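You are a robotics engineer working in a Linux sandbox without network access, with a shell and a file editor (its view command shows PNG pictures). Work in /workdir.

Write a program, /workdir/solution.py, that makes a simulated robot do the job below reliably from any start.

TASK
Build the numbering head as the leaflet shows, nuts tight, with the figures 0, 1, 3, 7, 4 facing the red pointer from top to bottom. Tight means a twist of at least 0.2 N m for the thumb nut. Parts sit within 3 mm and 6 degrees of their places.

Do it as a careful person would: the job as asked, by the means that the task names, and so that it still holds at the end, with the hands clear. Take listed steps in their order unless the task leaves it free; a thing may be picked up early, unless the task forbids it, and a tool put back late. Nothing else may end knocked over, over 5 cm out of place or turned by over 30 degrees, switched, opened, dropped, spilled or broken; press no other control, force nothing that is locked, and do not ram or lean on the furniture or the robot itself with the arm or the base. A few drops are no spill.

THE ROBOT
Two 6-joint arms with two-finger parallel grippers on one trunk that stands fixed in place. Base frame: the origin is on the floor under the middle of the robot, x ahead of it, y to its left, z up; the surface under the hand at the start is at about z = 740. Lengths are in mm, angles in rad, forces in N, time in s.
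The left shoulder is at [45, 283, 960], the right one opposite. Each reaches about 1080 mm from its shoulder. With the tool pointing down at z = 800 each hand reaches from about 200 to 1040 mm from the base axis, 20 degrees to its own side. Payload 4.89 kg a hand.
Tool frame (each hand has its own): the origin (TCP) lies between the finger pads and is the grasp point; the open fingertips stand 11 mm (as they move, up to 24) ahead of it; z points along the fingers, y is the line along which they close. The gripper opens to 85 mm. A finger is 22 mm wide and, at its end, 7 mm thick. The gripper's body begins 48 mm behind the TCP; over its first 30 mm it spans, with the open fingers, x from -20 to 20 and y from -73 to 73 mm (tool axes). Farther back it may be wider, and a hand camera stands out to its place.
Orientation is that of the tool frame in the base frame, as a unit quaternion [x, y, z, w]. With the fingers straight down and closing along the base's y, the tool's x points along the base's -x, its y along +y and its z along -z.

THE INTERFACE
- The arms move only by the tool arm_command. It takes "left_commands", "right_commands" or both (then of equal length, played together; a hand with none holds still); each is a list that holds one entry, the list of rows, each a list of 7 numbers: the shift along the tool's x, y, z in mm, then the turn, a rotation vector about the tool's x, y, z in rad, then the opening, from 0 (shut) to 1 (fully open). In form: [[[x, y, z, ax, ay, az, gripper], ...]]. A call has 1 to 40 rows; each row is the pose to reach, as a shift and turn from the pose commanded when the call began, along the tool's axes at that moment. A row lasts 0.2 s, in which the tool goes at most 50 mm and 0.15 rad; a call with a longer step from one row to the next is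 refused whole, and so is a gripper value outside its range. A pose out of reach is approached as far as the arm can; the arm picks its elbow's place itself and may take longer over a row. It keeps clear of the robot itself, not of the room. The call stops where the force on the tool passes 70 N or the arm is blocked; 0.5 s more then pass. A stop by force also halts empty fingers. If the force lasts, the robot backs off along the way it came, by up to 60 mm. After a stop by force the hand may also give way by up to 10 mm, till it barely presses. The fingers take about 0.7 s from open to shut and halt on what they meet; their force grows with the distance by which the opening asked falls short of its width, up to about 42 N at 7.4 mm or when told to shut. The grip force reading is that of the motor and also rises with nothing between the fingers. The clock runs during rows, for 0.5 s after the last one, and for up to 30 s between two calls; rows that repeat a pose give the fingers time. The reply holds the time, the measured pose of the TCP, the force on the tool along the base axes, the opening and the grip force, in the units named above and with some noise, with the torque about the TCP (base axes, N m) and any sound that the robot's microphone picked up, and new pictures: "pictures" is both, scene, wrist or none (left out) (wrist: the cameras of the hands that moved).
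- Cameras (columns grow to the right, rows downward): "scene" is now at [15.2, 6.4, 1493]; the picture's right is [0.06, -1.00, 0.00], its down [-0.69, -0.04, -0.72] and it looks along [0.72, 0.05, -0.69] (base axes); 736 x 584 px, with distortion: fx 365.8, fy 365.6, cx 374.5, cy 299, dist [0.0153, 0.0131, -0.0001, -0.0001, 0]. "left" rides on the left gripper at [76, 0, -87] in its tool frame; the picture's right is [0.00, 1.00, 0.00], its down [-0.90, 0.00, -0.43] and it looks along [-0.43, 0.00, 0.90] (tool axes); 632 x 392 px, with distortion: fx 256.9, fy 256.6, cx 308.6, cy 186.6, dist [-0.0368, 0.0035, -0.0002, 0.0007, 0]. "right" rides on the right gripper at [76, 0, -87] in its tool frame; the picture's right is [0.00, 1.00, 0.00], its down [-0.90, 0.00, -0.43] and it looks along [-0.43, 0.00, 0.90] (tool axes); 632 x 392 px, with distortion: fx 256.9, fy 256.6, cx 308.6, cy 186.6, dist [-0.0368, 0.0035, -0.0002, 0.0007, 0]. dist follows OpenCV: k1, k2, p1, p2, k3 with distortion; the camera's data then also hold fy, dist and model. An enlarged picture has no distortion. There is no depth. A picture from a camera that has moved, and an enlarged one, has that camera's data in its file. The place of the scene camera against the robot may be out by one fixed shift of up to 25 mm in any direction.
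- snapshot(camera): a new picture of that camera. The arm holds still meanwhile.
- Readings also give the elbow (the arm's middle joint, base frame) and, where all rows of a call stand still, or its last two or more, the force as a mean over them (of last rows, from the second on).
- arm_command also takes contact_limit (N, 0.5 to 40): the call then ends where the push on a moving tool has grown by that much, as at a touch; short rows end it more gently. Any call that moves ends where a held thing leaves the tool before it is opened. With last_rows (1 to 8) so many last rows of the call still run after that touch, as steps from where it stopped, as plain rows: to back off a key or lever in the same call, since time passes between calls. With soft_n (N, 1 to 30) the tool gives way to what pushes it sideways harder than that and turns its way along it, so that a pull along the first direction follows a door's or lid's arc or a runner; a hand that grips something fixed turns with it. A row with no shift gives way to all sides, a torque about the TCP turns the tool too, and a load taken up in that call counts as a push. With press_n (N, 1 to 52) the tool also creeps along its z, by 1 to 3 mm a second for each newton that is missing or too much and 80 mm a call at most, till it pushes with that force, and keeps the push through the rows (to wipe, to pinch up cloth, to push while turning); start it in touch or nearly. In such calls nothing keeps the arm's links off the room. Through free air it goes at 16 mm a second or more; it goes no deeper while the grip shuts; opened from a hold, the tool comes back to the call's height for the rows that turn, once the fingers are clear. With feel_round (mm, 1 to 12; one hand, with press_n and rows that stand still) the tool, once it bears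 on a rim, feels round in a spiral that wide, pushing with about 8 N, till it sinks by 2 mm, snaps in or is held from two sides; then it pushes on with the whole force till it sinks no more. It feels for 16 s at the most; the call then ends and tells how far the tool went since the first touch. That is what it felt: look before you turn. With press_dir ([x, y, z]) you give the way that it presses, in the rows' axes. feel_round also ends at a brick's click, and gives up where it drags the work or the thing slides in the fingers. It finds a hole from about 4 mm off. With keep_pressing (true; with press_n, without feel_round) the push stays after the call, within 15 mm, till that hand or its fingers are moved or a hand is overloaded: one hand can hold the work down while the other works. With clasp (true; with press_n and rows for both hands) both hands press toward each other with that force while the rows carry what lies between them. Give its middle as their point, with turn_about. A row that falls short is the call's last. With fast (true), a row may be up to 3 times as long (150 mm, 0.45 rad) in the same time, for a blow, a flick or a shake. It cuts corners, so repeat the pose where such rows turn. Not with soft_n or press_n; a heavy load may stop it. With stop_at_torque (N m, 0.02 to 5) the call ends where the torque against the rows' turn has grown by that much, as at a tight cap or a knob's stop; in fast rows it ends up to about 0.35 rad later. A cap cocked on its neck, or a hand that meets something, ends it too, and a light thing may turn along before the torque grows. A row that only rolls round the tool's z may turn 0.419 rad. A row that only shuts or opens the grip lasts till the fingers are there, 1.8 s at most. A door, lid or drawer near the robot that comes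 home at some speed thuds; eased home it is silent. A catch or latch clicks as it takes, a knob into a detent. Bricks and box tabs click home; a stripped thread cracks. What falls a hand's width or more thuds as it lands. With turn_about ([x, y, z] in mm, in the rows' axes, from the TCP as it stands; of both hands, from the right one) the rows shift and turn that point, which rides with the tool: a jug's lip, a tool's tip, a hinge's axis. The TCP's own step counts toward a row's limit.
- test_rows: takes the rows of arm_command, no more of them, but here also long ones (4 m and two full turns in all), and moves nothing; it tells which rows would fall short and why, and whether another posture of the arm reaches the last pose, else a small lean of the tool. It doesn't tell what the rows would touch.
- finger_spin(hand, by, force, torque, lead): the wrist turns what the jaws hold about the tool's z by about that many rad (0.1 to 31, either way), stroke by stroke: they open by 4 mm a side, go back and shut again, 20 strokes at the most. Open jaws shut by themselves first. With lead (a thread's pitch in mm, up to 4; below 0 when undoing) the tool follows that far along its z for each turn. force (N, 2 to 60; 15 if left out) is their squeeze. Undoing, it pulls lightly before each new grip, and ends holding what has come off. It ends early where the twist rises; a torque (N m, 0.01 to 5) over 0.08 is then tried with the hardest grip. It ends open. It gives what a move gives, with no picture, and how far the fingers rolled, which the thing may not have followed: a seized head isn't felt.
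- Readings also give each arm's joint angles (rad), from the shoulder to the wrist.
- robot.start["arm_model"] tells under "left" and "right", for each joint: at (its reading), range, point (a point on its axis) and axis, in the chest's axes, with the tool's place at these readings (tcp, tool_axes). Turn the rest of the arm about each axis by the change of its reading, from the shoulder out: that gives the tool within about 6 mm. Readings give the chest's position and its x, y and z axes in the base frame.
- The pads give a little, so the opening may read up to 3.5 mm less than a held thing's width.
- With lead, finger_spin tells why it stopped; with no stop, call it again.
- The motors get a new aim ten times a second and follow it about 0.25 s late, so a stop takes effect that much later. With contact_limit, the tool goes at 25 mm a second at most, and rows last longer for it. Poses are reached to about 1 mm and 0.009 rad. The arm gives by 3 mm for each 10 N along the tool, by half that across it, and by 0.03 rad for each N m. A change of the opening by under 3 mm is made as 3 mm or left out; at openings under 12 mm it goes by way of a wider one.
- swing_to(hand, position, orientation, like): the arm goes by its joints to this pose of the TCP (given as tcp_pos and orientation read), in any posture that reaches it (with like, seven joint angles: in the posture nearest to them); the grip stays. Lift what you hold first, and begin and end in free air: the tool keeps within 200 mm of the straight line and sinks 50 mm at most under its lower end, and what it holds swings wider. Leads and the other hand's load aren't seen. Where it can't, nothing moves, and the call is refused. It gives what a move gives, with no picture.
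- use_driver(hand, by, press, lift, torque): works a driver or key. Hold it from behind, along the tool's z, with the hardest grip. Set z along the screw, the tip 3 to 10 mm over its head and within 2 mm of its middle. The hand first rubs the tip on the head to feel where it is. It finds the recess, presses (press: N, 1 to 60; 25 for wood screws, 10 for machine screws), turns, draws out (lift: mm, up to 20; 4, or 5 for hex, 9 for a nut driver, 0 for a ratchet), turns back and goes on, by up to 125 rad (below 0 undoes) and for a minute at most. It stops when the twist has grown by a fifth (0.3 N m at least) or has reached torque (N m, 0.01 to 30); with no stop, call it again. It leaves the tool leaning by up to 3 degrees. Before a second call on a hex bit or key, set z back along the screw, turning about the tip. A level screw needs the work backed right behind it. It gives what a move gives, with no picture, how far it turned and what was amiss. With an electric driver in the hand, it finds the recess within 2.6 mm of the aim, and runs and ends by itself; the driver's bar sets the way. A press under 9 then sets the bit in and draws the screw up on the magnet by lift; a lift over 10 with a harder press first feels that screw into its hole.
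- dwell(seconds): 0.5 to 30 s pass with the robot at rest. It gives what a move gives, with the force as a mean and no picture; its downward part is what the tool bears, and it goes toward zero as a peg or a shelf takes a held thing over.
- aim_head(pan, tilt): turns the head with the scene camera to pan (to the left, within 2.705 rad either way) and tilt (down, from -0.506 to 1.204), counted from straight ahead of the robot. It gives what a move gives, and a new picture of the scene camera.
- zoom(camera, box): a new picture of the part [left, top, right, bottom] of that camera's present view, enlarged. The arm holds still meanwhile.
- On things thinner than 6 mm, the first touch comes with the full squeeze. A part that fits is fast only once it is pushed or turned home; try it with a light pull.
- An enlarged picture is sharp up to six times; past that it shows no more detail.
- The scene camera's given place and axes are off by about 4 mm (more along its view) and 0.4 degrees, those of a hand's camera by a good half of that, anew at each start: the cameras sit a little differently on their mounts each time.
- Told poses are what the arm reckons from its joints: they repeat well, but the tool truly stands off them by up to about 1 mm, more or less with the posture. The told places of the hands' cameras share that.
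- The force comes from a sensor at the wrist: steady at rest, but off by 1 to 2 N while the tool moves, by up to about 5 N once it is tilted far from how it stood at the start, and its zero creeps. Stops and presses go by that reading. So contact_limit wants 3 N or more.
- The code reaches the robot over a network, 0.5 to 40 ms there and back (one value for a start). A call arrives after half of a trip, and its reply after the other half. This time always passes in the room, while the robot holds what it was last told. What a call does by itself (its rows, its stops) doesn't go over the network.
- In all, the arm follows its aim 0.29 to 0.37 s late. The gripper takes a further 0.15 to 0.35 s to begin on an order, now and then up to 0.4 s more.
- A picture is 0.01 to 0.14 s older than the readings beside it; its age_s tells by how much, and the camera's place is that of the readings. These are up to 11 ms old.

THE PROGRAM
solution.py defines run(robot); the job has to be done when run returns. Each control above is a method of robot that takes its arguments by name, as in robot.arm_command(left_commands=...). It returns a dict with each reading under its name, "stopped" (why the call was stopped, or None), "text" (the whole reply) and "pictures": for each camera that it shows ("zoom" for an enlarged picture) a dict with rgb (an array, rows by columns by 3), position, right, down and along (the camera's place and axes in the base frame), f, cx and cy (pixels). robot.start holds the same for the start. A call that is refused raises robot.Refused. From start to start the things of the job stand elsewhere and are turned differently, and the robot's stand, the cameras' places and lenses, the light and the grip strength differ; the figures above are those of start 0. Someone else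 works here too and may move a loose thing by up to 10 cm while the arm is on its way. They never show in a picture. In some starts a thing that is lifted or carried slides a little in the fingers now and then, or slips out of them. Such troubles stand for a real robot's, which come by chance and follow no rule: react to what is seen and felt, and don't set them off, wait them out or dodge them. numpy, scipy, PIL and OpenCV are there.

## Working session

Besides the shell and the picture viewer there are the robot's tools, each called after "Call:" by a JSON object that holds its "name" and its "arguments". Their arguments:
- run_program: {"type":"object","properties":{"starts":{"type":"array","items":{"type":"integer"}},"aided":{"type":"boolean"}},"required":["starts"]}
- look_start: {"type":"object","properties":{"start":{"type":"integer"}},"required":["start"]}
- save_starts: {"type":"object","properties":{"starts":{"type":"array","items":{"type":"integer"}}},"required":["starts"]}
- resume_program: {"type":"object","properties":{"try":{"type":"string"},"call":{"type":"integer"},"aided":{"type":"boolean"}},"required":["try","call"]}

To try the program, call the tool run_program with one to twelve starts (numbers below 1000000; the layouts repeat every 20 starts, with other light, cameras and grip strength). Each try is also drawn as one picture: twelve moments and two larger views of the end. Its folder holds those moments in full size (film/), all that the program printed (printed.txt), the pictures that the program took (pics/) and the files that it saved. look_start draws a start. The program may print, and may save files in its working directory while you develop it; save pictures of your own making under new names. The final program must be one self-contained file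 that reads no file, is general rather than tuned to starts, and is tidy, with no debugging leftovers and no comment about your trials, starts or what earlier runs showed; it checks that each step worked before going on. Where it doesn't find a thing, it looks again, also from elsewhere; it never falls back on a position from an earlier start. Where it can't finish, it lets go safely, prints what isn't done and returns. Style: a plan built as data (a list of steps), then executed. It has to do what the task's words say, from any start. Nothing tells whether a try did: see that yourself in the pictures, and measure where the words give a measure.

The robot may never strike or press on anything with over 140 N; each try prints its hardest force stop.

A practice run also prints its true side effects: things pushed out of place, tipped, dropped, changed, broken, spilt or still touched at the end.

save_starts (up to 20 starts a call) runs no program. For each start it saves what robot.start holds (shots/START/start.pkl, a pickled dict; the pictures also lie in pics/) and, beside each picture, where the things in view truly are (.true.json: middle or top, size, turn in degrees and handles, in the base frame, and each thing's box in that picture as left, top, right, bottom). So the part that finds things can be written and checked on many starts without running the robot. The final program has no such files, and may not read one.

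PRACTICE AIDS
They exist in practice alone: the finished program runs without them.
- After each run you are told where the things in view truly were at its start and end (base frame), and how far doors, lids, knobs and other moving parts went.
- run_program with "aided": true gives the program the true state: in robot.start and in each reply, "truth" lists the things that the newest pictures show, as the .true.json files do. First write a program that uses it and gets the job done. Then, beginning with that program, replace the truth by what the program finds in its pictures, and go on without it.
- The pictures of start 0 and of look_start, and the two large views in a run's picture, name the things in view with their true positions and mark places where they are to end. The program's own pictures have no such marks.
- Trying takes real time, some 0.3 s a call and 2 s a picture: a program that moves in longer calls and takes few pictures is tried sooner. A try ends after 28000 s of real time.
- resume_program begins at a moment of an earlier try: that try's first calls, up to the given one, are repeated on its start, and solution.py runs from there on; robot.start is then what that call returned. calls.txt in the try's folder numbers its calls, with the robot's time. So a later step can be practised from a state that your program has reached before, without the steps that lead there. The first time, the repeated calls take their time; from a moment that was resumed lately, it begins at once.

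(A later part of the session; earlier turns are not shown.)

```bash
cd /workdir && cat dev/p6*.py
```

```text
# ---------------------------------------------------------------- the arms

FULL_OPENING = 85.0
PAD_HALF_WIDTH = 11.0
EYE_IN_TOOL = np.array([75.6, 0.0, -86.6])
TOOL_LENGTH, WRIST_LENGTH, WRIST_OFFSET, LINK_RADIUS = 242.0, 100.0, 134.0, 55.0
STRETCH, ROLL = 806.0, 2.95
ROW_SHIFT, ROW_TURN, ROWS_A_CALL = 25.0, 0.12, 25
TOUCH_FORCE = 6.0
SMALLEST_VIEW = 32.0


def fingertip(opening):
    """How far the fingertips stand ahead of the TCP."""
    return np.interp(opening, [17, 25, 36, 46, 59, 72, 85], [24, 23.6, 22.8, 21.5, 18.9, 15.5, 11])


def gripper_boxes(opening):
    """Lowest and highest corners of boxes that hold the gripper's half with y > 0."""
    tip, pad = fingertip(opening), opening / 2
    return np.array([[[-PAD_HALF_WIDTH, pad, tip - 8], [PAD_HALF_WIDTH, pad + 8, tip]],
                     [[-PAD_HALF_WIDTH, pad, tip - 36], [PAD_HALF_WIDTH, pad + 15, tip - 8]],
                     [[-20, pad, -78], [20, pad + 31, tip - 36]],
                     [[-20, 8, -55], [20, pad + 8, tip - 40]],
                     [[-20, 0, -78], [20, 45, -48]],
                     [[-40, 0, -TOOL_LENGTH], [40, 45, -78]],
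                     [[38, 0, -125], [98, 25, -78]],
                     [[-63, 0, -135], [-38, 30, -75]]])


def box_corners(boxes):
    return np.stack([boxes[:, choice, range(3)] for choice in np.ndindex(2, 2, 2)], axis=1)


def underside(pose, opening, held=None):
    """The height of the lowest point of the gripper and of what it holds."""
    points = box_corners(gripper_boxes(opening)).reshape(-1, 3)
    if held is not None:
        points = np.vstack([points, held.corners()])
    return pose[2] + np.min(points @ tool_axes(pose)[2])


def line(start, end):
    """Poses a row apart, up to end."""
    way = end - start
    rows = int(max(norm(way[:3]) / ROW_SHIFT, norm(way[3:]) / ROW_TURN)) + 1
    return list(np.linspace(start, end, rows + 1)[1:])


def path_through(poses):
    return [pose for start, end in zip(poses, poses[1:]) if norm(end - start) > 1e-6 for pose in line(start, end)]


def in_tool(thing, pose):
    axes = tool_axes(pose)
    return Thing(thing.shape, (thing.centre - pose[:3]) @ axes, axes.T @ thing.axes)


class Controls:
    """The robot's controls, with the latest readings."""

    def __init__(self, robot):
        self.robot, self.readings = robot, robot.start

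    def call(self, control, **arguments):
        try:
            reply = getattr(self.robot, control)(**arguments)
        except self.robot.Refused as refusal:
            raise Trouble(f"{control} was refused: {refusal}") from refusal
        if "left_tcp_pos" in reply:
            self.readings = reply
        return reply

    def zoom(self, camera, whole, points):
        return self.call("zoom", camera=camera, box=whole.box_round(points))["pictures"]["zoom"]


class Arm:
    def __init__(self, controls, side):
        start = controls.robot.start
        self.controls, self.side, self.sign = controls, side, 1 if side == "left" else -1
        self.shoulder = np.add(start["chest position"], start["arm_model"][side]["point"][0])
        self.lens = start["pictures"][side]
        self.eye, self.camera_axes = EYE_IN_TOOL, self.axes.T @ camera_axes(self.lens)
        self.home = np.array([560.0, self.sign * 300.0, 1200.0, 0.0, 0.0])
        self.bound = np.inf
        self.asked_opening = FULL_OPENING
        self.held = None

    def reading(self, name):
        return self.controls.readings[f"{self.side}_{name}"]

    @property
    def position(self):
        return np.array(self.reading("tcp_pos"))

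    @property
    def axes(self):
        return Rotation.from_quat(self.reading("orientation")).as_matrix()

    @property
    def opening(self):
        return float(self.reading("opening"))

    @property
    def pose(self):
        axes = self.axes
        yaw = bearing(axes[:, 1]) - np.pi / 2
        return self.unwound(np.array([*self.position, yaw, np.arctan2(axes[:, 2] @ heading(yaw), -axes[2, 2])]))

    @property
    def is_parked(self):
        return norm(self.position - self.drawn_in(self.home)[:3]) < 30

    def from_tool(self, thing):
        return Thing(thing.shape, self.position + self.axes @ thing.centre, self.axes @ thing.axes)

    def to_tool(self, thing):
        return Thing(thing.shape, (thing.centre - self.position) @ self.axes, self.axes.T @ thing.axes)

    # What the arm can reach, and how near it comes to things.

    def posture(self, pose):
        """The bearing of the arm's plane, the wrist's outer and inner joint, and the tool's roll."""
        axes = tool_axes(pose)
        outer = pose[:3] - TOOL_LENGTH * axes[:, 2]
        away = outer - self.shoulder
        swing = bearing(away) + self.sign * np.arcsin(min(1, WRIST_OFFSET / norm(away[:2])))
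        link = unit(np.cross(axes[:, 2], heading(swing + np.pi / 2)))
        return swing, outer, outer - WRIST_LENGTH * link, np.arctan2(link @ axes[:, 1], -link @ axes[:, 0])

    def unwound(self, pose):
        swing = self.posture(pose)[0]
        return np.array([*pose[:3], swing + wrap(pose[3] - swing), pose[4]])

    def shortfall(self, pose):
        swing, _, inner, _ = self.posture(pose)
        return np.hypot((inner - self.shoulder) @ heading(swing), inner[2] - self.shoulder[2]) - STRETCH

    def forearm_end(self, pose):
        swing, _, inner, _ = self.posture(pose)
        return inner + self.sign * WRIST_OFFSET * heading(swing + np.pi / 2)

    def overhang(self, pose):
        """How far the forearm is out past its bound by the table's end, beyond which there may be a wall."""
        return self.sign * self.forearm_end(pose)[1] - self.bound

    def reaches(self, pose, leeway=0.0):
        swing, _, _, roll = self.posture(pose)
        return (max(abs(roll), abs(wrap(pose[3] - swing))) <= ROLL + 0.04 * leeway
                and max(self.shortfall(pose), self.overhang(pose)) <= 3 * leeway)

    def drawn_in(self, pose, by=0.0):
        """The pose moved towards the shoulder by that much, and on till it is within reach and bounds."""
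        inward = heading(bearing(self.shoulder - pose[:3]))
        pose = shifted(pose, inward * by)
        for _ in range(4):
            too_far, too_wide = max(0.0, self.shortfall(pose)), max(0.0, self.overhang(pose))
            pose = shifted(pose, inward * too_far - [0, self.sign * too_wide, 0])
        return pose

    def gaps(self, pose, obstacles, opening, held=None):
        """The distance from the hand and forearm to each obstacle, and from all but the fingers to the table."""
        axes, boxes = tool_axes(pose), gripper_boxes(opening)
        (_, outer, inner, _), forearm = self.posture(pose), self.forearm_end(pose)
        links = np.vstack([outer, inner, np.linspace(forearm, (3 * forearm + self.shoulder) / 4, 4)])
        gaps = [pose[2] + np.min(box_corners(boxes[2:]) @ axes[2]) - TABLE_Z]
        for points in obstacles:
            gap = 100.0
            local = (points - pose[:3]) @ axes
            local = local[np.sum((local + 70 * UP) ** 2, axis=1) < 185 ** 2]
            if len(local):
                if held is not None:
                    gap = held.shape.gap_to(held.local(local))
                local[:, 1] = abs(local[:, 1])
                outside = np.maximum(np.maximum(boxes[:, None, 0] - local, local - boxes[:, None, 1]), 0)
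                gap = min(gap, np.sqrt(np.sum(outside ** 2, axis=-1).min()))
            high = points[points[:, 2] > links[:, 2].min() - LINK_RADIUS - 30]
            if len(high):
                gap = min(gap, norm(high[:, None] - links, axis=-1).min() - LINK_RADIUS)
            gaps.append(gap)
        return np.array(gaps)

    # Moving and looking.

    def play(self, rows, **options):
        """Runs the rows; tells whether they were ended early, as the options asked."""
        rows = [[float(value) for value in (*row, self.asked_opening / FULL_OPENING)] for row in rows]
        stopped = self.controls.call("arm_command", **{f"{self.side}_commands": [rows]}, **options)["stopped"]
        if self.held is not None and ("left the tool" in (stopped or "") or self.opening < self.held.shape.width - 6):
            name, self.held = self.held.shape.name, None
            raise Trouble(f"the {name} slipped out of the fingers")
        if stopped and not options:
            raise Trouble(f"the {self.side} arm was stopped: {stopped}")
        return bool(stopped)

    def follow(self, poses, **options):
        poses = [*poses, poses[-1]]
        for first in range(0, len(poses), ROWS_A_CALL):
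            position, axes = self.position, self.axes
            rows = [[*((pose[:3] - position) @ axes), *Rotation.from_matrix(axes.T @ tool_axes(pose)).as_rotvec()]
                    for pose in poses[first:first + ROWS_A_CALL]]
            if self.play(rows, **options):
                return True
        if norm(self.position - poses[-1][:3]) > 6:
            raise Trouble(f"the {self.side} arm didn't get there")
        return False

    def go(self, pose):
        self.follow(line(self.pose, pose))

    def touch(self, pose, force=TOUCH_FORCE):
        """Goes slowly towards the pose; tells whether it met something on the way."""
        return self.follow(line(self.pose, pose), contact_limit=force)

    def rise(self, height):
        self.go(self.drawn_in(shifted(self.pose, height * UP)))

    def set_opening(self, opening):
        if opening != self.asked_opening:
            self.asked_opening = opening
            self.play(np.zeros((2, 6)))

    def view(self, points, past_gripper=True):
        """An enlarged picture of the points from this hand's camera."""
        eye, axes = self.position + self.axes @ self.eye, self.axes @ self.camera_axes
        points = np.vstack([points, points.mean(axis=0) + at_height(circle(SMALLEST_VIEW, 4), 0) @ axes.T])
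        view = View(self.controls.zoom(self.side, View(self.lens, eye, axes), points), eye, axes)
        if past_gripper:
            for corners in box_corners(gripper_boxes(self.opening)[:3]):
                for mirror in (1, -1):
                    view.hide(self.position + (corners * [1, mirror, 1]) @ self.axes.T)
            if self.held is not None:
                view.hide(self.from_tool(self.held).corners())
        return view
```

```bash
cd /workdir && cat dev/p7*.py
```

```text
# ---------------------------------------------------------------- the workbench and what is on it

FAIR_FIT, GOOD_FIT, CLEAR_FIT = 0.33, 0.42, 0.62
ROUTE_GAP, WALL_GAP = 15.0, 22.0
CARRY_Z = TABLE_Z + 38
ON_THE_TABLE = (5, 5, 2, 0.02, 0.02, 0.1)
ANYHOW = (5, 5, 2, 0.1, 0.1, 0.1)


@dataclass(frozen=True)
class Seat:
    """Where a part belongs: on which posts, how high over the plate, and with which figure in front."""
    shape: Shape
    posts: tuple
    level: float
    figure: int = 0

    def on(self, base):
        spot = base.place([np.mean([POSTS[post][0] for post in self.posts]), 0, BASE.height / 2 + POST_HEIGHT])
        return standing(self.shape, spot, PLATE_Z + self.level, base.yaw - self.figure * FIGURE_STEP)


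def surroundings(thing, margin):
    """Points around a thing, for choosing a picture's box."""
    return np.vstack([thing.corners() + margin * heading(angle) for angle in np.arange(4) * np.pi / 2])


def upright_pose(arm, spot, z):
    """The tool straight down over the spot, with its roll in the middle of its range."""
    pose = np.array([spot[0], spot[1], z, 0.0, 0.0])
    pose[3] = arm.posture(pose)[0]
    return pose


class Bench:
    """Keeps track of where things are, and moves the hands among them."""

    def __init__(self, robot):
        self.controls = Controls(robot)
        self.arms = [Arm(self.controls, side) for side in ("left", "right")]
        self.head, self.head_shift, self.lined_up = None, np.zeros(3), False
        self.map = self.table = self.leaflet = self.base = self.board = self.stand = None
        self.loose, self.filled = [], []

    def posts(self):
        return [Seat(POST, (post,), 0).on(self.base) for post in POSTS]

    def mounted(self):
        return [seat.on(self.base) for seat in self.filled]

    def to_mount(self, shape):
        return COUNTS[shape] - sum(seat.shape is shape for seat in self.filled)

    def assembly(self):
        return self.posts() + self.mounted()

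    def holders(self):
        """The things that parts lie on, each before the one that it stands on."""
        things = [self.base]
        if self.board:
            things += [standing(RAIL, self.board.centre, TABLE_Z + BOARD.height, self.board.yaw), self.board]
        if self.stand:
            things += [self.stand]
        return things

    def obstacles(self, near=None, leave_out=None):
        """Points on all things, or those near a place, in groups; leave_out is what the fingers are to meet."""
        def skin(things):
            return [thing.place(thing.shape.skin) for thing in things
                    if leave_out is None or thing.shape is not leave_out.shape
                    or norm(thing.centre - leave_out.centre) > 4]

        if self.base is None:
            return []
        peg = [standing(PEG, self.stand.centre, TABLE_Z + STAND.height)] if self.stand else []
        groups = skin([self.leaflet] + self.holders() + peg + self.loose) + [np.vstack(skin(self.assembly()))]
        if near is not None:
            groups = [points[norm((points - near)[:, :2], axis=1) < 110 + 2 * (points[:, 2] - TABLE_Z)]
                      for points in groups]
        return [points for points in groups if len(points)]

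    def floor_under(self, point):
        return max([TABLE_Z] + [thing.top for thing in self.holders() + self.mounted() if thing.top < point[2]
                                and np.all(abs(thing.local(point))[:2] < thing.shape.outline.max(axis=0) + 3)])

    def settled(self, thing, eye):
        """The thing moved along the line of sight to where something bears it."""
        sight = (thing.centre - eye) / (thing.centre - eye)[2]
        for floor in [holder.top for holder in self.holders()] + [TABLE_Z]:
            centre = thing.centre + sight * (floor - thing.bottom)
            if abs(self.floor_under(centre) - floor) < 2:
                break
        return levelled(Thing(thing.shape, centre, thing.axes))

    def likely(self, thing):
        """From 1 down to 0 for a loose part that would be on a post, in the air or sunk into what bears it."""
        if min(thing.distance(post) for post in self.posts()) < 10:
            return 0.0
        corners = thing.corners()
        lowest = thing.centre if thing.is_flat else corners[corners[:, 2].argmin()]
        floors = [self.floor_under(point) for point in (thing.centre, lowest + 3 * UP)] + [TABLE_Z] * (not thing.is_flat)
        return np.exp(-(max(0.0, min(abs(thing.bottom - floor) for floor in floors) - 2) / 4) ** 2)

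    # Moving the hands.

    def ways(self, arm, held, start, goal):
        """Corner poses of ways to the goal: straight, then low over the table for a part, then over the posts."""
        def over(pose, height):
            return shifted(pose, UP * max(0.0, height - underside(pose, arm.opening, held)))

        back = (start - goal)[:3] * [1, 1, 0]
        if norm(back) < 40:
            yield [start, goal]
        for height in (CARRY_Z, CARRY_Z + 25) if held is not None else ():
            for short in (0, 60, 110):
                if short < norm(back):
                    near = over(shifted(goal, short * unit(back)), height)
                    crossing = path_through([over(start, height), over(shifted(near, -500 * UP), height)])
                    yield [start, over(start, height), *(over(pose, height) for pose in crossing), near, goal]
        for extra, inward in ((20, 0), (20, 80), (80, 80), (80, 200), (170, 200)):
            up, down = over(start, TIP_Z + extra), over(goal, TIP_Z + extra)
            yield [start, up, arm.drawn_in(up, inward), arm.drawn_in(down, inward), down, goal]

    def route(self, arm, goal):
        """The first way that keeps well clear of everything, or else the one that comes nearest to that."""
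        start, obstacles, tried = arm.pose, self.obstacles(), []
        sunk = arm.held and replace(arm.held, centre=arm.held.centre - arm.held.shape.slide * UP @ arm.axes)

        def gaps(poses):
            return np.array([arm.gaps(pose, obstacles, arm.opening, sunk).min() for pose in poses])

        ends = gaps([start, goal])
        for way in self.ways(arm, sunk, start, goal):
            path = path_through([start] + [arm.drawn_in(pose) for pose in path_through(way)]) or [goal]
            from_ends = norm(np.array(path)[:, None, :3] - [start[:3], goal[:3]], axis=-1)
            wanted, found = np.minimum(ROUTE_GAP, np.min(ends + 0.15 * from_ends, axis=1)), gaps(path)
            if np.all(found > wanted - 1):
                return path
            if found.min() > min(*ends, 4) - 1:
                tried.append((np.min(found - wanted), path))
        if not tried:
            raise Trouble(f"no free way for the {arm.side} hand")
        return max(tried, key=lambda entry: entry[0])[1]

    def park(self, arm):
        if not arm.is_parked:
            arm.follow(self.route(arm, arm.drawn_in(arm.home)))

    def fly(self, arm, goal):
        for other in self.arms:
            if other is not arm:
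                self.park(other)
        goal = arm.drawn_in(arm.unwound(goal))
        if norm(goal[:3] - arm.position) > 2 or norm(goal[3:] - arm.pose[3:]) > 0.02:
            arm.follow(self.route(arm, goal))

    # Looking with the head.

    def head_view(self, points):
        if self.head is None:
            self.head = self.controls.call("aim_head", pan=0.0, tilt=0.7)["pictures"]["scene"]
        picture = self.controls.zoom("scene", View(self.head, self.head["position"] + self.head_shift), points)
        return View(picture, picture["position"] + self.head_shift)

    def head_views(self):
        for arm in self.arms:
            self.park(arm)
        return [self.head_view(np.array([[x, y, z] for x, z in ((540, TABLE_Z), (1180, TABLE_Z), (1000, 900))
                                         for y in (middle - 270, middle + 270)])) for middle in (-500, 0, 500)]

    def survey(self):
        """Finds all that is on the table with the head camera."""
        self.find_parts(self.find_fixtures())

    def find_fixtures(self):
        """Finds the table, the leaflet and the base with the head camera; returns its map."""
        table_map = TableMap([self.head_views()])
        self.table, self.leaflet = table_map.table, table_map.leaflet()
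        for arm in self.arms:
            arm.bound = np.max(arm.sign * GRID[self.table][:, 1]) - WALL_GAP
        table_map.hide(self.leaflet.corners())
        self.find_base(table_map.base())
        return table_map

    def fit_base(self, view, spot, yaws, span, rise, seats=()):
        """The base near the spot, about rise at most off its height; a part may be at each of the seats."""
        def fit(near, yaws, span, apart):
            sight = (near.centre - view.eye) / (near.centre - view.eye)[2]
            guesses = [standing(near.shape, near.centre + sight * (floor - near.bottom), floor, yaw)
                       for floor in TABLE_Z + np.unique(np.outer([-1, 1], np.arange(0, rise / 4, apart)))
                       for yaw in yaws]
            return measure(view, guesses, span, (5, 5, rise / 8, 0.003, 0.003, 0.05),
                           likely=lambda base: np.exp(-((base.bottom - TABLE_Z) / rise) ** 2))

        base = standing(BASE if self.to_mount(CHEEK) else STACKED_BASE, spot, yaw=yaws[0])
        for seat in (*self.filled, *seats):
            view.hide(seat.on(base).corners() - UP)
        base, quality = fit(base, yaws, span, 16)
        if quality < CLEAR_FIT:
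            closer = fit(base, base.yaw + np.arange(-3, 4) * 0.035, 8, 7)
            base, quality = max((base, quality), closer, key=lambda entry: entry[1])
        note("base", base, quality)
        return base if quality > GOOD_FIT else None

    def find_base(self, spot):
        rough = [standing(BASE, spot), standing(POST, spot, PLATE_Z)]
        view = self.head_view(np.vstack([surroundings(thing, 45) for thing in rough]))
        base = self.lined_up and self.fit_base(view, self.base.centre, [self.base.yaw], 6, 4)
        if not base:
            view.cover[:] = 0
            yaws = np.arange(48) * np.pi / 24 + (self.base.yaw if self.base else 0)
            base = self.fit_base(view, spot, yaws, 25, 6 if self.lined_up else 120)
        if not base:
            raise Trouble("the base isn't seen clearly")
        self.base = base

    def find_parts(self, table_map):
        for thing in self.assembly():
            table_map.hide(thing.corners())
        sightings = [(thing, eye) for thing, eye in table_map.parts(self.base) if self.to_mount(thing.shape)]
        self.find_holders([thing for thing, _ in sightings])
        seen = [self.settled(thing, eye) for thing, eye in sightings]
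        self.loose = seen + [old for old in self.loose
                             if not table_map.shows(old) and all(old.distance(new) > 25 for new in seen)]
        self.map = table_map
        note("survey", self.base, self.leaflet, self.board, *self.loose)

    def find_holders(self, parts):
        """The rings' board lies under a row of them, the peg stand under the sleeve."""
        rings = [thing for thing in parts if thing.shape is RING]
        rows = [[ring for ring in rings if abs(np.cross(unit(b.centre - a.centre), ring.centre - a.centre)[2]) < 6]
                for a, b in combinations(rings, 2)]
        row = sorted(max(rows, key=len, default=[]), key=lambda ring: ring.centre[0])
        if len(row) >= (5 if self.board else 3):
            middle = (row[0].centre + row[-1].centre) / 2
            self.board = standing(BOARD, middle, yaw=bearing(row[-1].centre - row[0].centre))
        for thing in parts:
            if thing.shape is RING and self.board:
                thing.axes = self.board.axes
            if thing.shape is SLEEVE and self.stand is None:
                self.stand = standing(STAND, thing.centre)

    # Looking with the hands.

    def sweep(self):
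        """Looks for the parts from both hands, from many places over the table."""
        cameras = [[], []]
        for arm, views in zip(self.arms, cameras):
            for x, y in ((680, 450), (680, 250), (680, 60), (830, 60), (830, 250), (830, 450)):
                self.fly(arm, np.array([x, arm.sign * y, 980, 0, 0]))
                views.append(arm.view(GRID[self.table] + TABLE_Z * UP))
        table_map = TableMap(cameras, self.table)
        table_map.hide(surroundings(self.leaflet, 8))
        self.find_parts(table_map)

    def find_fallen(self, shape):
        """Looks closely for a part wherever its colour is unaccounted for, and all round the posts."""
        for thing in self.loose:
            self.map.hide(surroundings(thing, 5))
        spots = [(spot, None) for spot in self.map.patches(shape.colour)]
        spots += [(self.base.place([x, y, 0]), self.base.yaw + bearing([-x, -y])) for x in (-35, 30) for y in (-30, 30)]
        for spot, yaw in spots:
            arm = min(self.arms, key=lambda arm: norm(arm.shoulder - spot))
            pose = upright_pose(arm, spot, TIP_Z + 45)
            if yaw is not None:
                pose[3] += np.clip(wrap(yaw - pose[3]), -2.7, 2.7)
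            arm.set_opening(FULL_OPENING)
            self.fly(arm, pose)
            found = self.look_at(arm, standing(shape, spot), 35)
            if found and found.shape is shape:
                return

    def base_view(self, arm, margin):
        return arm.view(np.vstack([surroundings(thing, margin) for thing in [self.base] + self.posts()]))

    def sees_base(self, arm, span=8, seats=()):
        """Measures the base anew; tells whether it is near where it was."""
        yaws = self.base.yaw + np.array([0, -span, span]) / 150
        base = self.fit_base(self.base_view(arm, span), self.base.centre, yaws, span, 4, seats)
        self.base = base or self.base
        return base is not None

    def look_at_base(self, arm, span=8):
        if not self.sees_base(arm, span):
            raise Trouble("the base isn't where it was")

    def line_up_cameras(self):
        """Finds how far each camera sits off its told place, from views of the base."""
        from_head = self.base
        for arm in sorted(self.arms, key=lambda arm: norm(arm.shoulder - from_head.centre)):
            rows, tips = [], []
            for offset in (0.0, -1.4, 1.4):
                pose = arm.drawn_in(np.array([*self.base.centre[:2], TIP_Z + 50, 0, 0]))
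                pose[3] = arm.posture(pose)[0] + offset
                self.fly(arm, pose)
                span, turns = (40, np.arange(4) * np.pi / 2) if self.base is from_head else (10, np.zeros(1))
                base = self.fit_base(self.base_view(arm, span), self.base.centre, self.base.yaw + turns, span, 30)
                if base:
                    self.base = base
                    rows.append(np.hstack([np.eye(3)[:, :2], arm.axes]))
                    tips.append(base.place([MIDWAY, 0, BASE.height / 2 + POST_HEIGHT]) - TIP_Z * UP)
            if len(rows) < 2:
                raise Trouble(f"the {arm.side} hand's camera doesn't see the base")
            error = np.linalg.lstsq(np.vstack(rows), np.concatenate(tips), rcond=None)[0][2:]
            note("eye error", error)
            arm.eye = arm.eye - error
            self.base.centre = self.base.centre - rows[-1][:, 2:] @ error
        self.head_shift = self.head_shift + self.base.centre - from_head.centre
        self.lined_up = True
        note("head shift", self.head_shift)

    def look_at(self, arm, thing, span):
        """Measures a loose part near where it was last seen, whichever way it lies; None if it isn't there."""
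        others = [other for other in self.loose if other is not thing]
        floors = {self.floor_under(thing.centre + out * span * heading(angle) + 200 * UP)
                  for angle in np.arange(8) * np.pi / 4 for out in (0, 0.7)}
        kinds = [(shape, floor) for shape in ((RING, NUT) if thing.shape in (RING, NUT) else (thing.shape,))
                 for floor in floors]
        turns = {DISC: (0, -0.21, 0.21), CHEEK: (0, -0.1, 0.1)}.get(thing.shape, (0,))
        guesses = [thing] + [lying(shape, thing.centre, floor, turn(more * UP) @ thing.axes)
                             for shape, floor in kinds for more in turns]
        view = arm.view(np.vstack([surroundings(guess, span + 3) for guess in guesses]))
        for other in self.assembly() + [other for other in others if other.distance(thing) > 25]:
            view.hide(other.corners() + UP)
        found, quality = measure(view, guesses, span, ON_THE_TABLE if thing.is_flat else ANYHOW, likely=self.likely)
        if quality < CLEAR_FIT:
            guesses = [lying(shape, thing.centre, floor, axes) for shape, floor in kinds for axes in ways_to_lie(shape)]
            fallen, its_quality = measure(view, guesses, span, ANYHOW, likely=self.likely)
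            note("plain", found, quality, "any", fallen, its_quality)
            if its_quality - 0.04 > quality:
                found, quality = fallen, its_quality - 0.04
        found = levelled(figures_on_top(view, found) if found.shape is DISC else found)
        note("part", found, quality, view)
        self.loose = others
        if quality < GOOD_FIT:
            return None
        if found.shape is RING and self.board and found.is_flat and abs(found.bottom - RAIL_Z) < 3:
            aside = self.board.local(found.centre)[1]
            self.board.centre = self.board.place([0, aside if abs(aside) < 15 else 0, 0])
        self.loose = [other for other in others if other.distance(found) > 12] + [found]
        return found

    def look_in_hand(self, arm):
        """Measures how the part sits between the fingers."""
        expected = arm.from_tool(arm.held)
        guesses = [Thing(expected.shape, expected.centre - slide * UP, turn(lean * arm.axes[:, 1]) @ expected.axes)
                   for slide in np.arange(0, expected.shape.slide + 1, 7.5) for lean in (0, -0.12, 0.12)]
        view = arm.view(np.vstack([surroundings(guess, 10) for guess in guesses]), past_gripper=False)
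        found, quality = measure(view, guesses, 6, (3, 0.5, 2, 0.005, 0.1, 0.01), arm.axes, arm.axes.T[::2])
        note("held", arm.to_tool(found), quality, arm.held)
        if quality < FAIR_FIT:
            raise Trouble(f"the {expected.shape.name} isn't seen in the fingers")
        arm.held = arm.to_tool(found)

    def look_at_seat(self, arm, seat):
        """The part that is at its seat or held up over it; None if there is none."""
        expected, fits = seat.on(self.base), []
        turns = np.arange(-1, 2) * 0.21 if seat.shape is DISC else [0]
        for span in (3, TIP_Z + 2 - expected.bottom):
            guesses = [Thing(seat.shape, expected.centre + rise * UP, turn(more * UP) @ expected.axes)
                       for rise in np.arange(0, span, 2.0) for more in turns]
            view = arm.view(np.vstack([surroundings(guess, 10) for guess in (guesses[0], guesses[-1])]))
            fits.append((*measure(view, guesses, 0.1, (0.6, 0.6, 3, 0.02, 0.02, 0.1)), view))
            note("seat", *fits[-1][:2], expected)
            if fits[-1][1] > CLEAR_FIT:
                break
        found, quality, view = max(fits, key=lambda fit: fit[1])
        if quality < GOOD_FIT:
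            return None
        return read_disc(view, found) if seat.shape is DISC else found
```

```bash
cd /workdir && cat dev/p8*.py
```

```text
# ---------------------------------------------------------------- choosing grasps

TILTS, MOST_TILT = np.arange(-5, 6) * np.pi / 20, 0.87
GRIPS = {RING: (0, 6), DISC: (0, 7), NUT: (2, 7), CHEEK: (0, 4), SLEEVE: (30, 20), POST: (0, 12)}
LEAST_GAP, WIDE_GAP = 1.5, 12.0
ENGAGED_Z = 840.0
DETOUR = 40.0


@dataclass
class Grasp:
    arm: Arm
    pose: np.ndarray
    opening: float
    direct: bool = True


def crowding(gaps):
    """A price for coming near to things."""
    return np.inf if gaps.min() < LEAST_GAP else np.sum(np.maximum(WIDE_GAP - gaps, 0) ** 2) / WIDE_GAP


def grip_yaws(part):
    """The tool's yaws at which the part can be gripped and then tilted upright.

    A disc that lies on its face is taken by its corners, so that it will stand on a side half way.
    """
    if not part.is_flat and part.shape is not CHEEK:
        return bearing(part.axes[:, 2]) + np.array([0, np.pi])
    count = part.shape.faces or 24
    return part.yaw + np.arange(count) * 2 * np.pi / count + (np.pi / 2 if part.shape is DISC and part.lean < 1 else 0)


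def grip_poses(bench, part, yaw, off_centre):
    """Poses that put the pads on the part as far as the floor allows, or less; each with its price."""
    (level, deepest), width = GRIPS[part.shape], part.shape.width
    middle = part.place([off_centre, 0, level * abs(part.axes[2, 2])])
    floor = max(bench.floor_under(middle + sign * (width / 2 + 4) * heading(yaw + np.pi / 2)) for sign in (1, -1))
    room = middle[2] - floor - 1.8
    for tilt in TILTS:
        cos, sin = np.cos(tilt), abs(np.sin(tilt))
        inset = min(PAD_HALF_WIDTH, max(room / (cos + sin), PAD_HALF_WIDTH - 25 * sin))
        depth, aside = min(deepest, (room - inset * sin) / cos), np.sign(tilt) * (PAD_HALF_WIDTH - inset)
        pose = np.array([*middle, yaw, tilt])
        for price, x, z in [(0, aside, depth)] + [(20, x, min(depth, 2)) for x in (-8, aside, 8)]:
            if z >= 0 and (PAD_HALF_WIDTH - np.sign(tilt) * x) * sin + z * cos < room + 0.1:
                price += 15 * abs(tilt) + 2 * max(0.0, 3 - z) + 0.4 * abs(off_centre)
                yield price, shifted(pose, -tool_axes(pose) @ [x, 0, fingertip(width) - z])


def grasps(bench, part):
    """Ways to grip the part that are within reach, the plainest first, each with its price."""
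    places = (0, -15, 15, -30, 30) if part.shape is CHEEK else (0,)
    poses = [entry for yaw in grip_yaws(part) for place in places for entry in grip_poses(bench, part, yaw, place)]
    found = []
    for arm in bench.arms:
        now = arm.pose
        for price, pose in poses:
            turned = np.hypot(wrap(pose[3] - now[3]), pose[4] - now[4])
            found.append((price + 0.5 * turned + 3 * (turned > 0.1) + norm(pose[:3] - now[:3]) / 150, arm, pose))
    for price, arm, pose in sorted(found, key=lambda entry: entry[0]):
        if arm.reaches(pose) and arm.reaches(shifted(pose, 40 * UP)):
            yield price, arm, arm.unwound(pose)


def choose_grasp(bench, part, price_after):
    """The best grasp; price_after(arm, pose) rates what has to follow it."""
    obstacles, best, least = bench.obstacles(part.centre, leave_out=part), None, np.inf
    for price, arm, pose in grasps(bench, part):
        if price >= least:
            break
        shut = arm.gaps(pose, obstacles, part.shape.width)
        options = []
        for play, dearer in ((18, 0), (10, 3)) if price + crowding(shut) < least else ():
            opening = part.shape.width + play
            gaps = [shut] + [arm.gaps(shifted(pose, rise * UP), obstacles, opening) for rise in (0, 20, 40)]
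            options.append((price + dearer + crowding(np.min(gaps, axis=0)), opening))
        total, opening = min(options, default=(np.inf, 0))
        if total < least and total + (after := price_after(arm, pose)) < least:
            least, best = total + after, Grasp(arm, pose, opening, after < DETOUR)
    if best is None:
        raise Trouble(f"no way to grip the {part.shape.name}")
    return best


def resting_tilt(held):
    """The tilt at which the held part can be put down, and the quarter turns it then is from upright."""
    tilt = np.arctan2(-held.axes[0, 2], -held.axes[2, 2])
    if not held.shape.one_way_up:
        tilt = wrap(2 * tilt) / 2
    quarters = np.ceil((abs(tilt) - MOST_TILT) / (np.pi / 2))
    return tilt - np.sign(tilt) * quarters * np.pi / 2, int(quarters)


def put_poses(arm, held, target, yaw, any_way=False):
    """Poses that bring the held part to the target, those nearest to that yaw first."""
    tilt = resting_tilt(held)[0]
    if any_way or not held.shape.faces:
        yaws = yaw + np.arange(16) * np.pi / 8
    else:
        first = target.yaw - bearing(tool_axes([0, 0, 0, 0, tilt]) @ held.axes[:, 0])
        yaws = [first] if held.shape is DISC else [first, first + np.pi]
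    poses = [np.array([0, 0, 0, turned, tilt]) for turned in yaws]
    poses = [arm.unwound(shifted(pose, target.centre - tool_axes(pose) @ held.centre)) for pose in poses]
    return sorted(poses, key=lambda pose: abs(pose[3] - yaw))


def choose_put(arm, held, poses, yaw, obstacles, stations, leeway=0.0):
    """The price of the best of the poses, and that pose; the hand has to be free at its stations(pose)."""
    best, least = None, np.inf
    for pose in poses:
        price, on_the_way = 0.5 * abs(pose[3] - yaw), stations(pose)
        if price < least and all(arm.reaches(station, leeway) for station in on_the_way):
            gaps = [arm.gaps(station, obstacles, held.shape.width + 12) for station in on_the_way]
            price += crowding(np.min(gaps + [arm.gaps(on_the_way[0], obstacles, held.shape.width)], axis=0) + leeway)
            if price < least:
                best, least = pose, price
    return least, best


def choose_threading(bench, arm, held, seat, yaw, obstacles, leeway=0.0):
    """The price and pose of the best way to bring the held part down the post to its seat."""
    if resting_tilt(held)[1]:
        return np.inf, None
    target = seat.on(bench.base)
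    rises = np.linspace(max(0.0, ENGAGED_Z - target.bottom), TIP_Z + 15 - target.bottom, 3)
    price, pose = choose_put(arm, held, put_poses(arm, held, target, yaw), yaw, obstacles,
                             lambda pose: [shifted(pose, rise * UP) for rise in rises], leeway)
    if pose is not None and seat.shape is DISC:
        price += 0.3 * (lowest_free(arm, pose, DISC.width, obstacles, rises[0], step=8)[2] - pose[2])
    return price, pose


def lowest_free(arm, pose, width, obstacles, rise, step=2):
    """The pose raised, by rise at most, so that the hand is free there and all the way up."""
    while rise > 0:
        lower = shifted(pose, max(0.0, rise - step) * UP)
        if not arm.reaches(lower) or min(arm.gaps(lower, obstacles, w).min() for w in (width, width + 12)) < 2.7:
            break
        rise = max(0.0, rise - step)
    return shifted(pose, rise * UP)


def free_spots(bench):
    """Empty places on the table, the roomiest and easiest to reach for both hands first."""
    free = bench.table.astype(np.uint8)
    cells = np.round((np.vstack(bench.obstacles()) - GRID[0, 0])[:, :2] / CELL).astype(int)
    free[tuple(np.clip(cells, 0, np.array(free.shape) - 1).T)] = 0
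    room = (cv2.distanceTransform(free, cv2.DIST_L2, 5) * CELL)[::12, ::12]
    spots = GRID[::12, ::12]
    beyond = sum(np.maximum(norm((spots - arm.shoulder)[..., :2], axis=-1) - 860, 0) for arm in bench.arms)
    price = 0.3 * beyond - np.minimum(room, 100) + 0.02 * norm(spots - bench.base.centre * [1, 1, 0], axis=-1)
    return spots[room > 55][np.argsort(price[room > 55])]


def choose_rest(bench, arm):
    """A pose that puts the held part on a free place of the table, from where it can be taken on."""
    held, (tilt, quarters) = arm.held, resting_tilt(arm.held)
    level = np.array([*-tool_axes([0, 0, 0, 0, tilt]) @ held.centre, 0, tilt])
    height = TABLE_Z - min(underside(level, arm.opening, held), underside(level, arm.opening) - 2)
    choices = []
    for spot in free_spots(bench)[:100]:
        target = Thing(held.shape, spot + height * UP)

        def stations(pose):
            mirrored = [*(pose[:3] + 2 * (target.centre - pose[:3]) * [1, 1, 0] + 5 * UP), pose[3], -pose[4]]
            return [pose, shifted(pose, 40 * UP)] + [np.array(mirrored)] * bool(quarters)

        poses = put_poses(arm, held, target, arm.pose[3], any_way=True)
        price, pose = choose_put(arm, held, poses, arm.pose[3], bench.obstacles(spot), stations)
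        if pose is not None:
            choices.append((price + 0.5 * len(choices), pose))
        if len(choices) == 6:
            break
    if not choices:
        raise Trouble(f"no free place for the {held.shape.name}")
    return min(choices, key=lambda entry: entry[0])[1]
```

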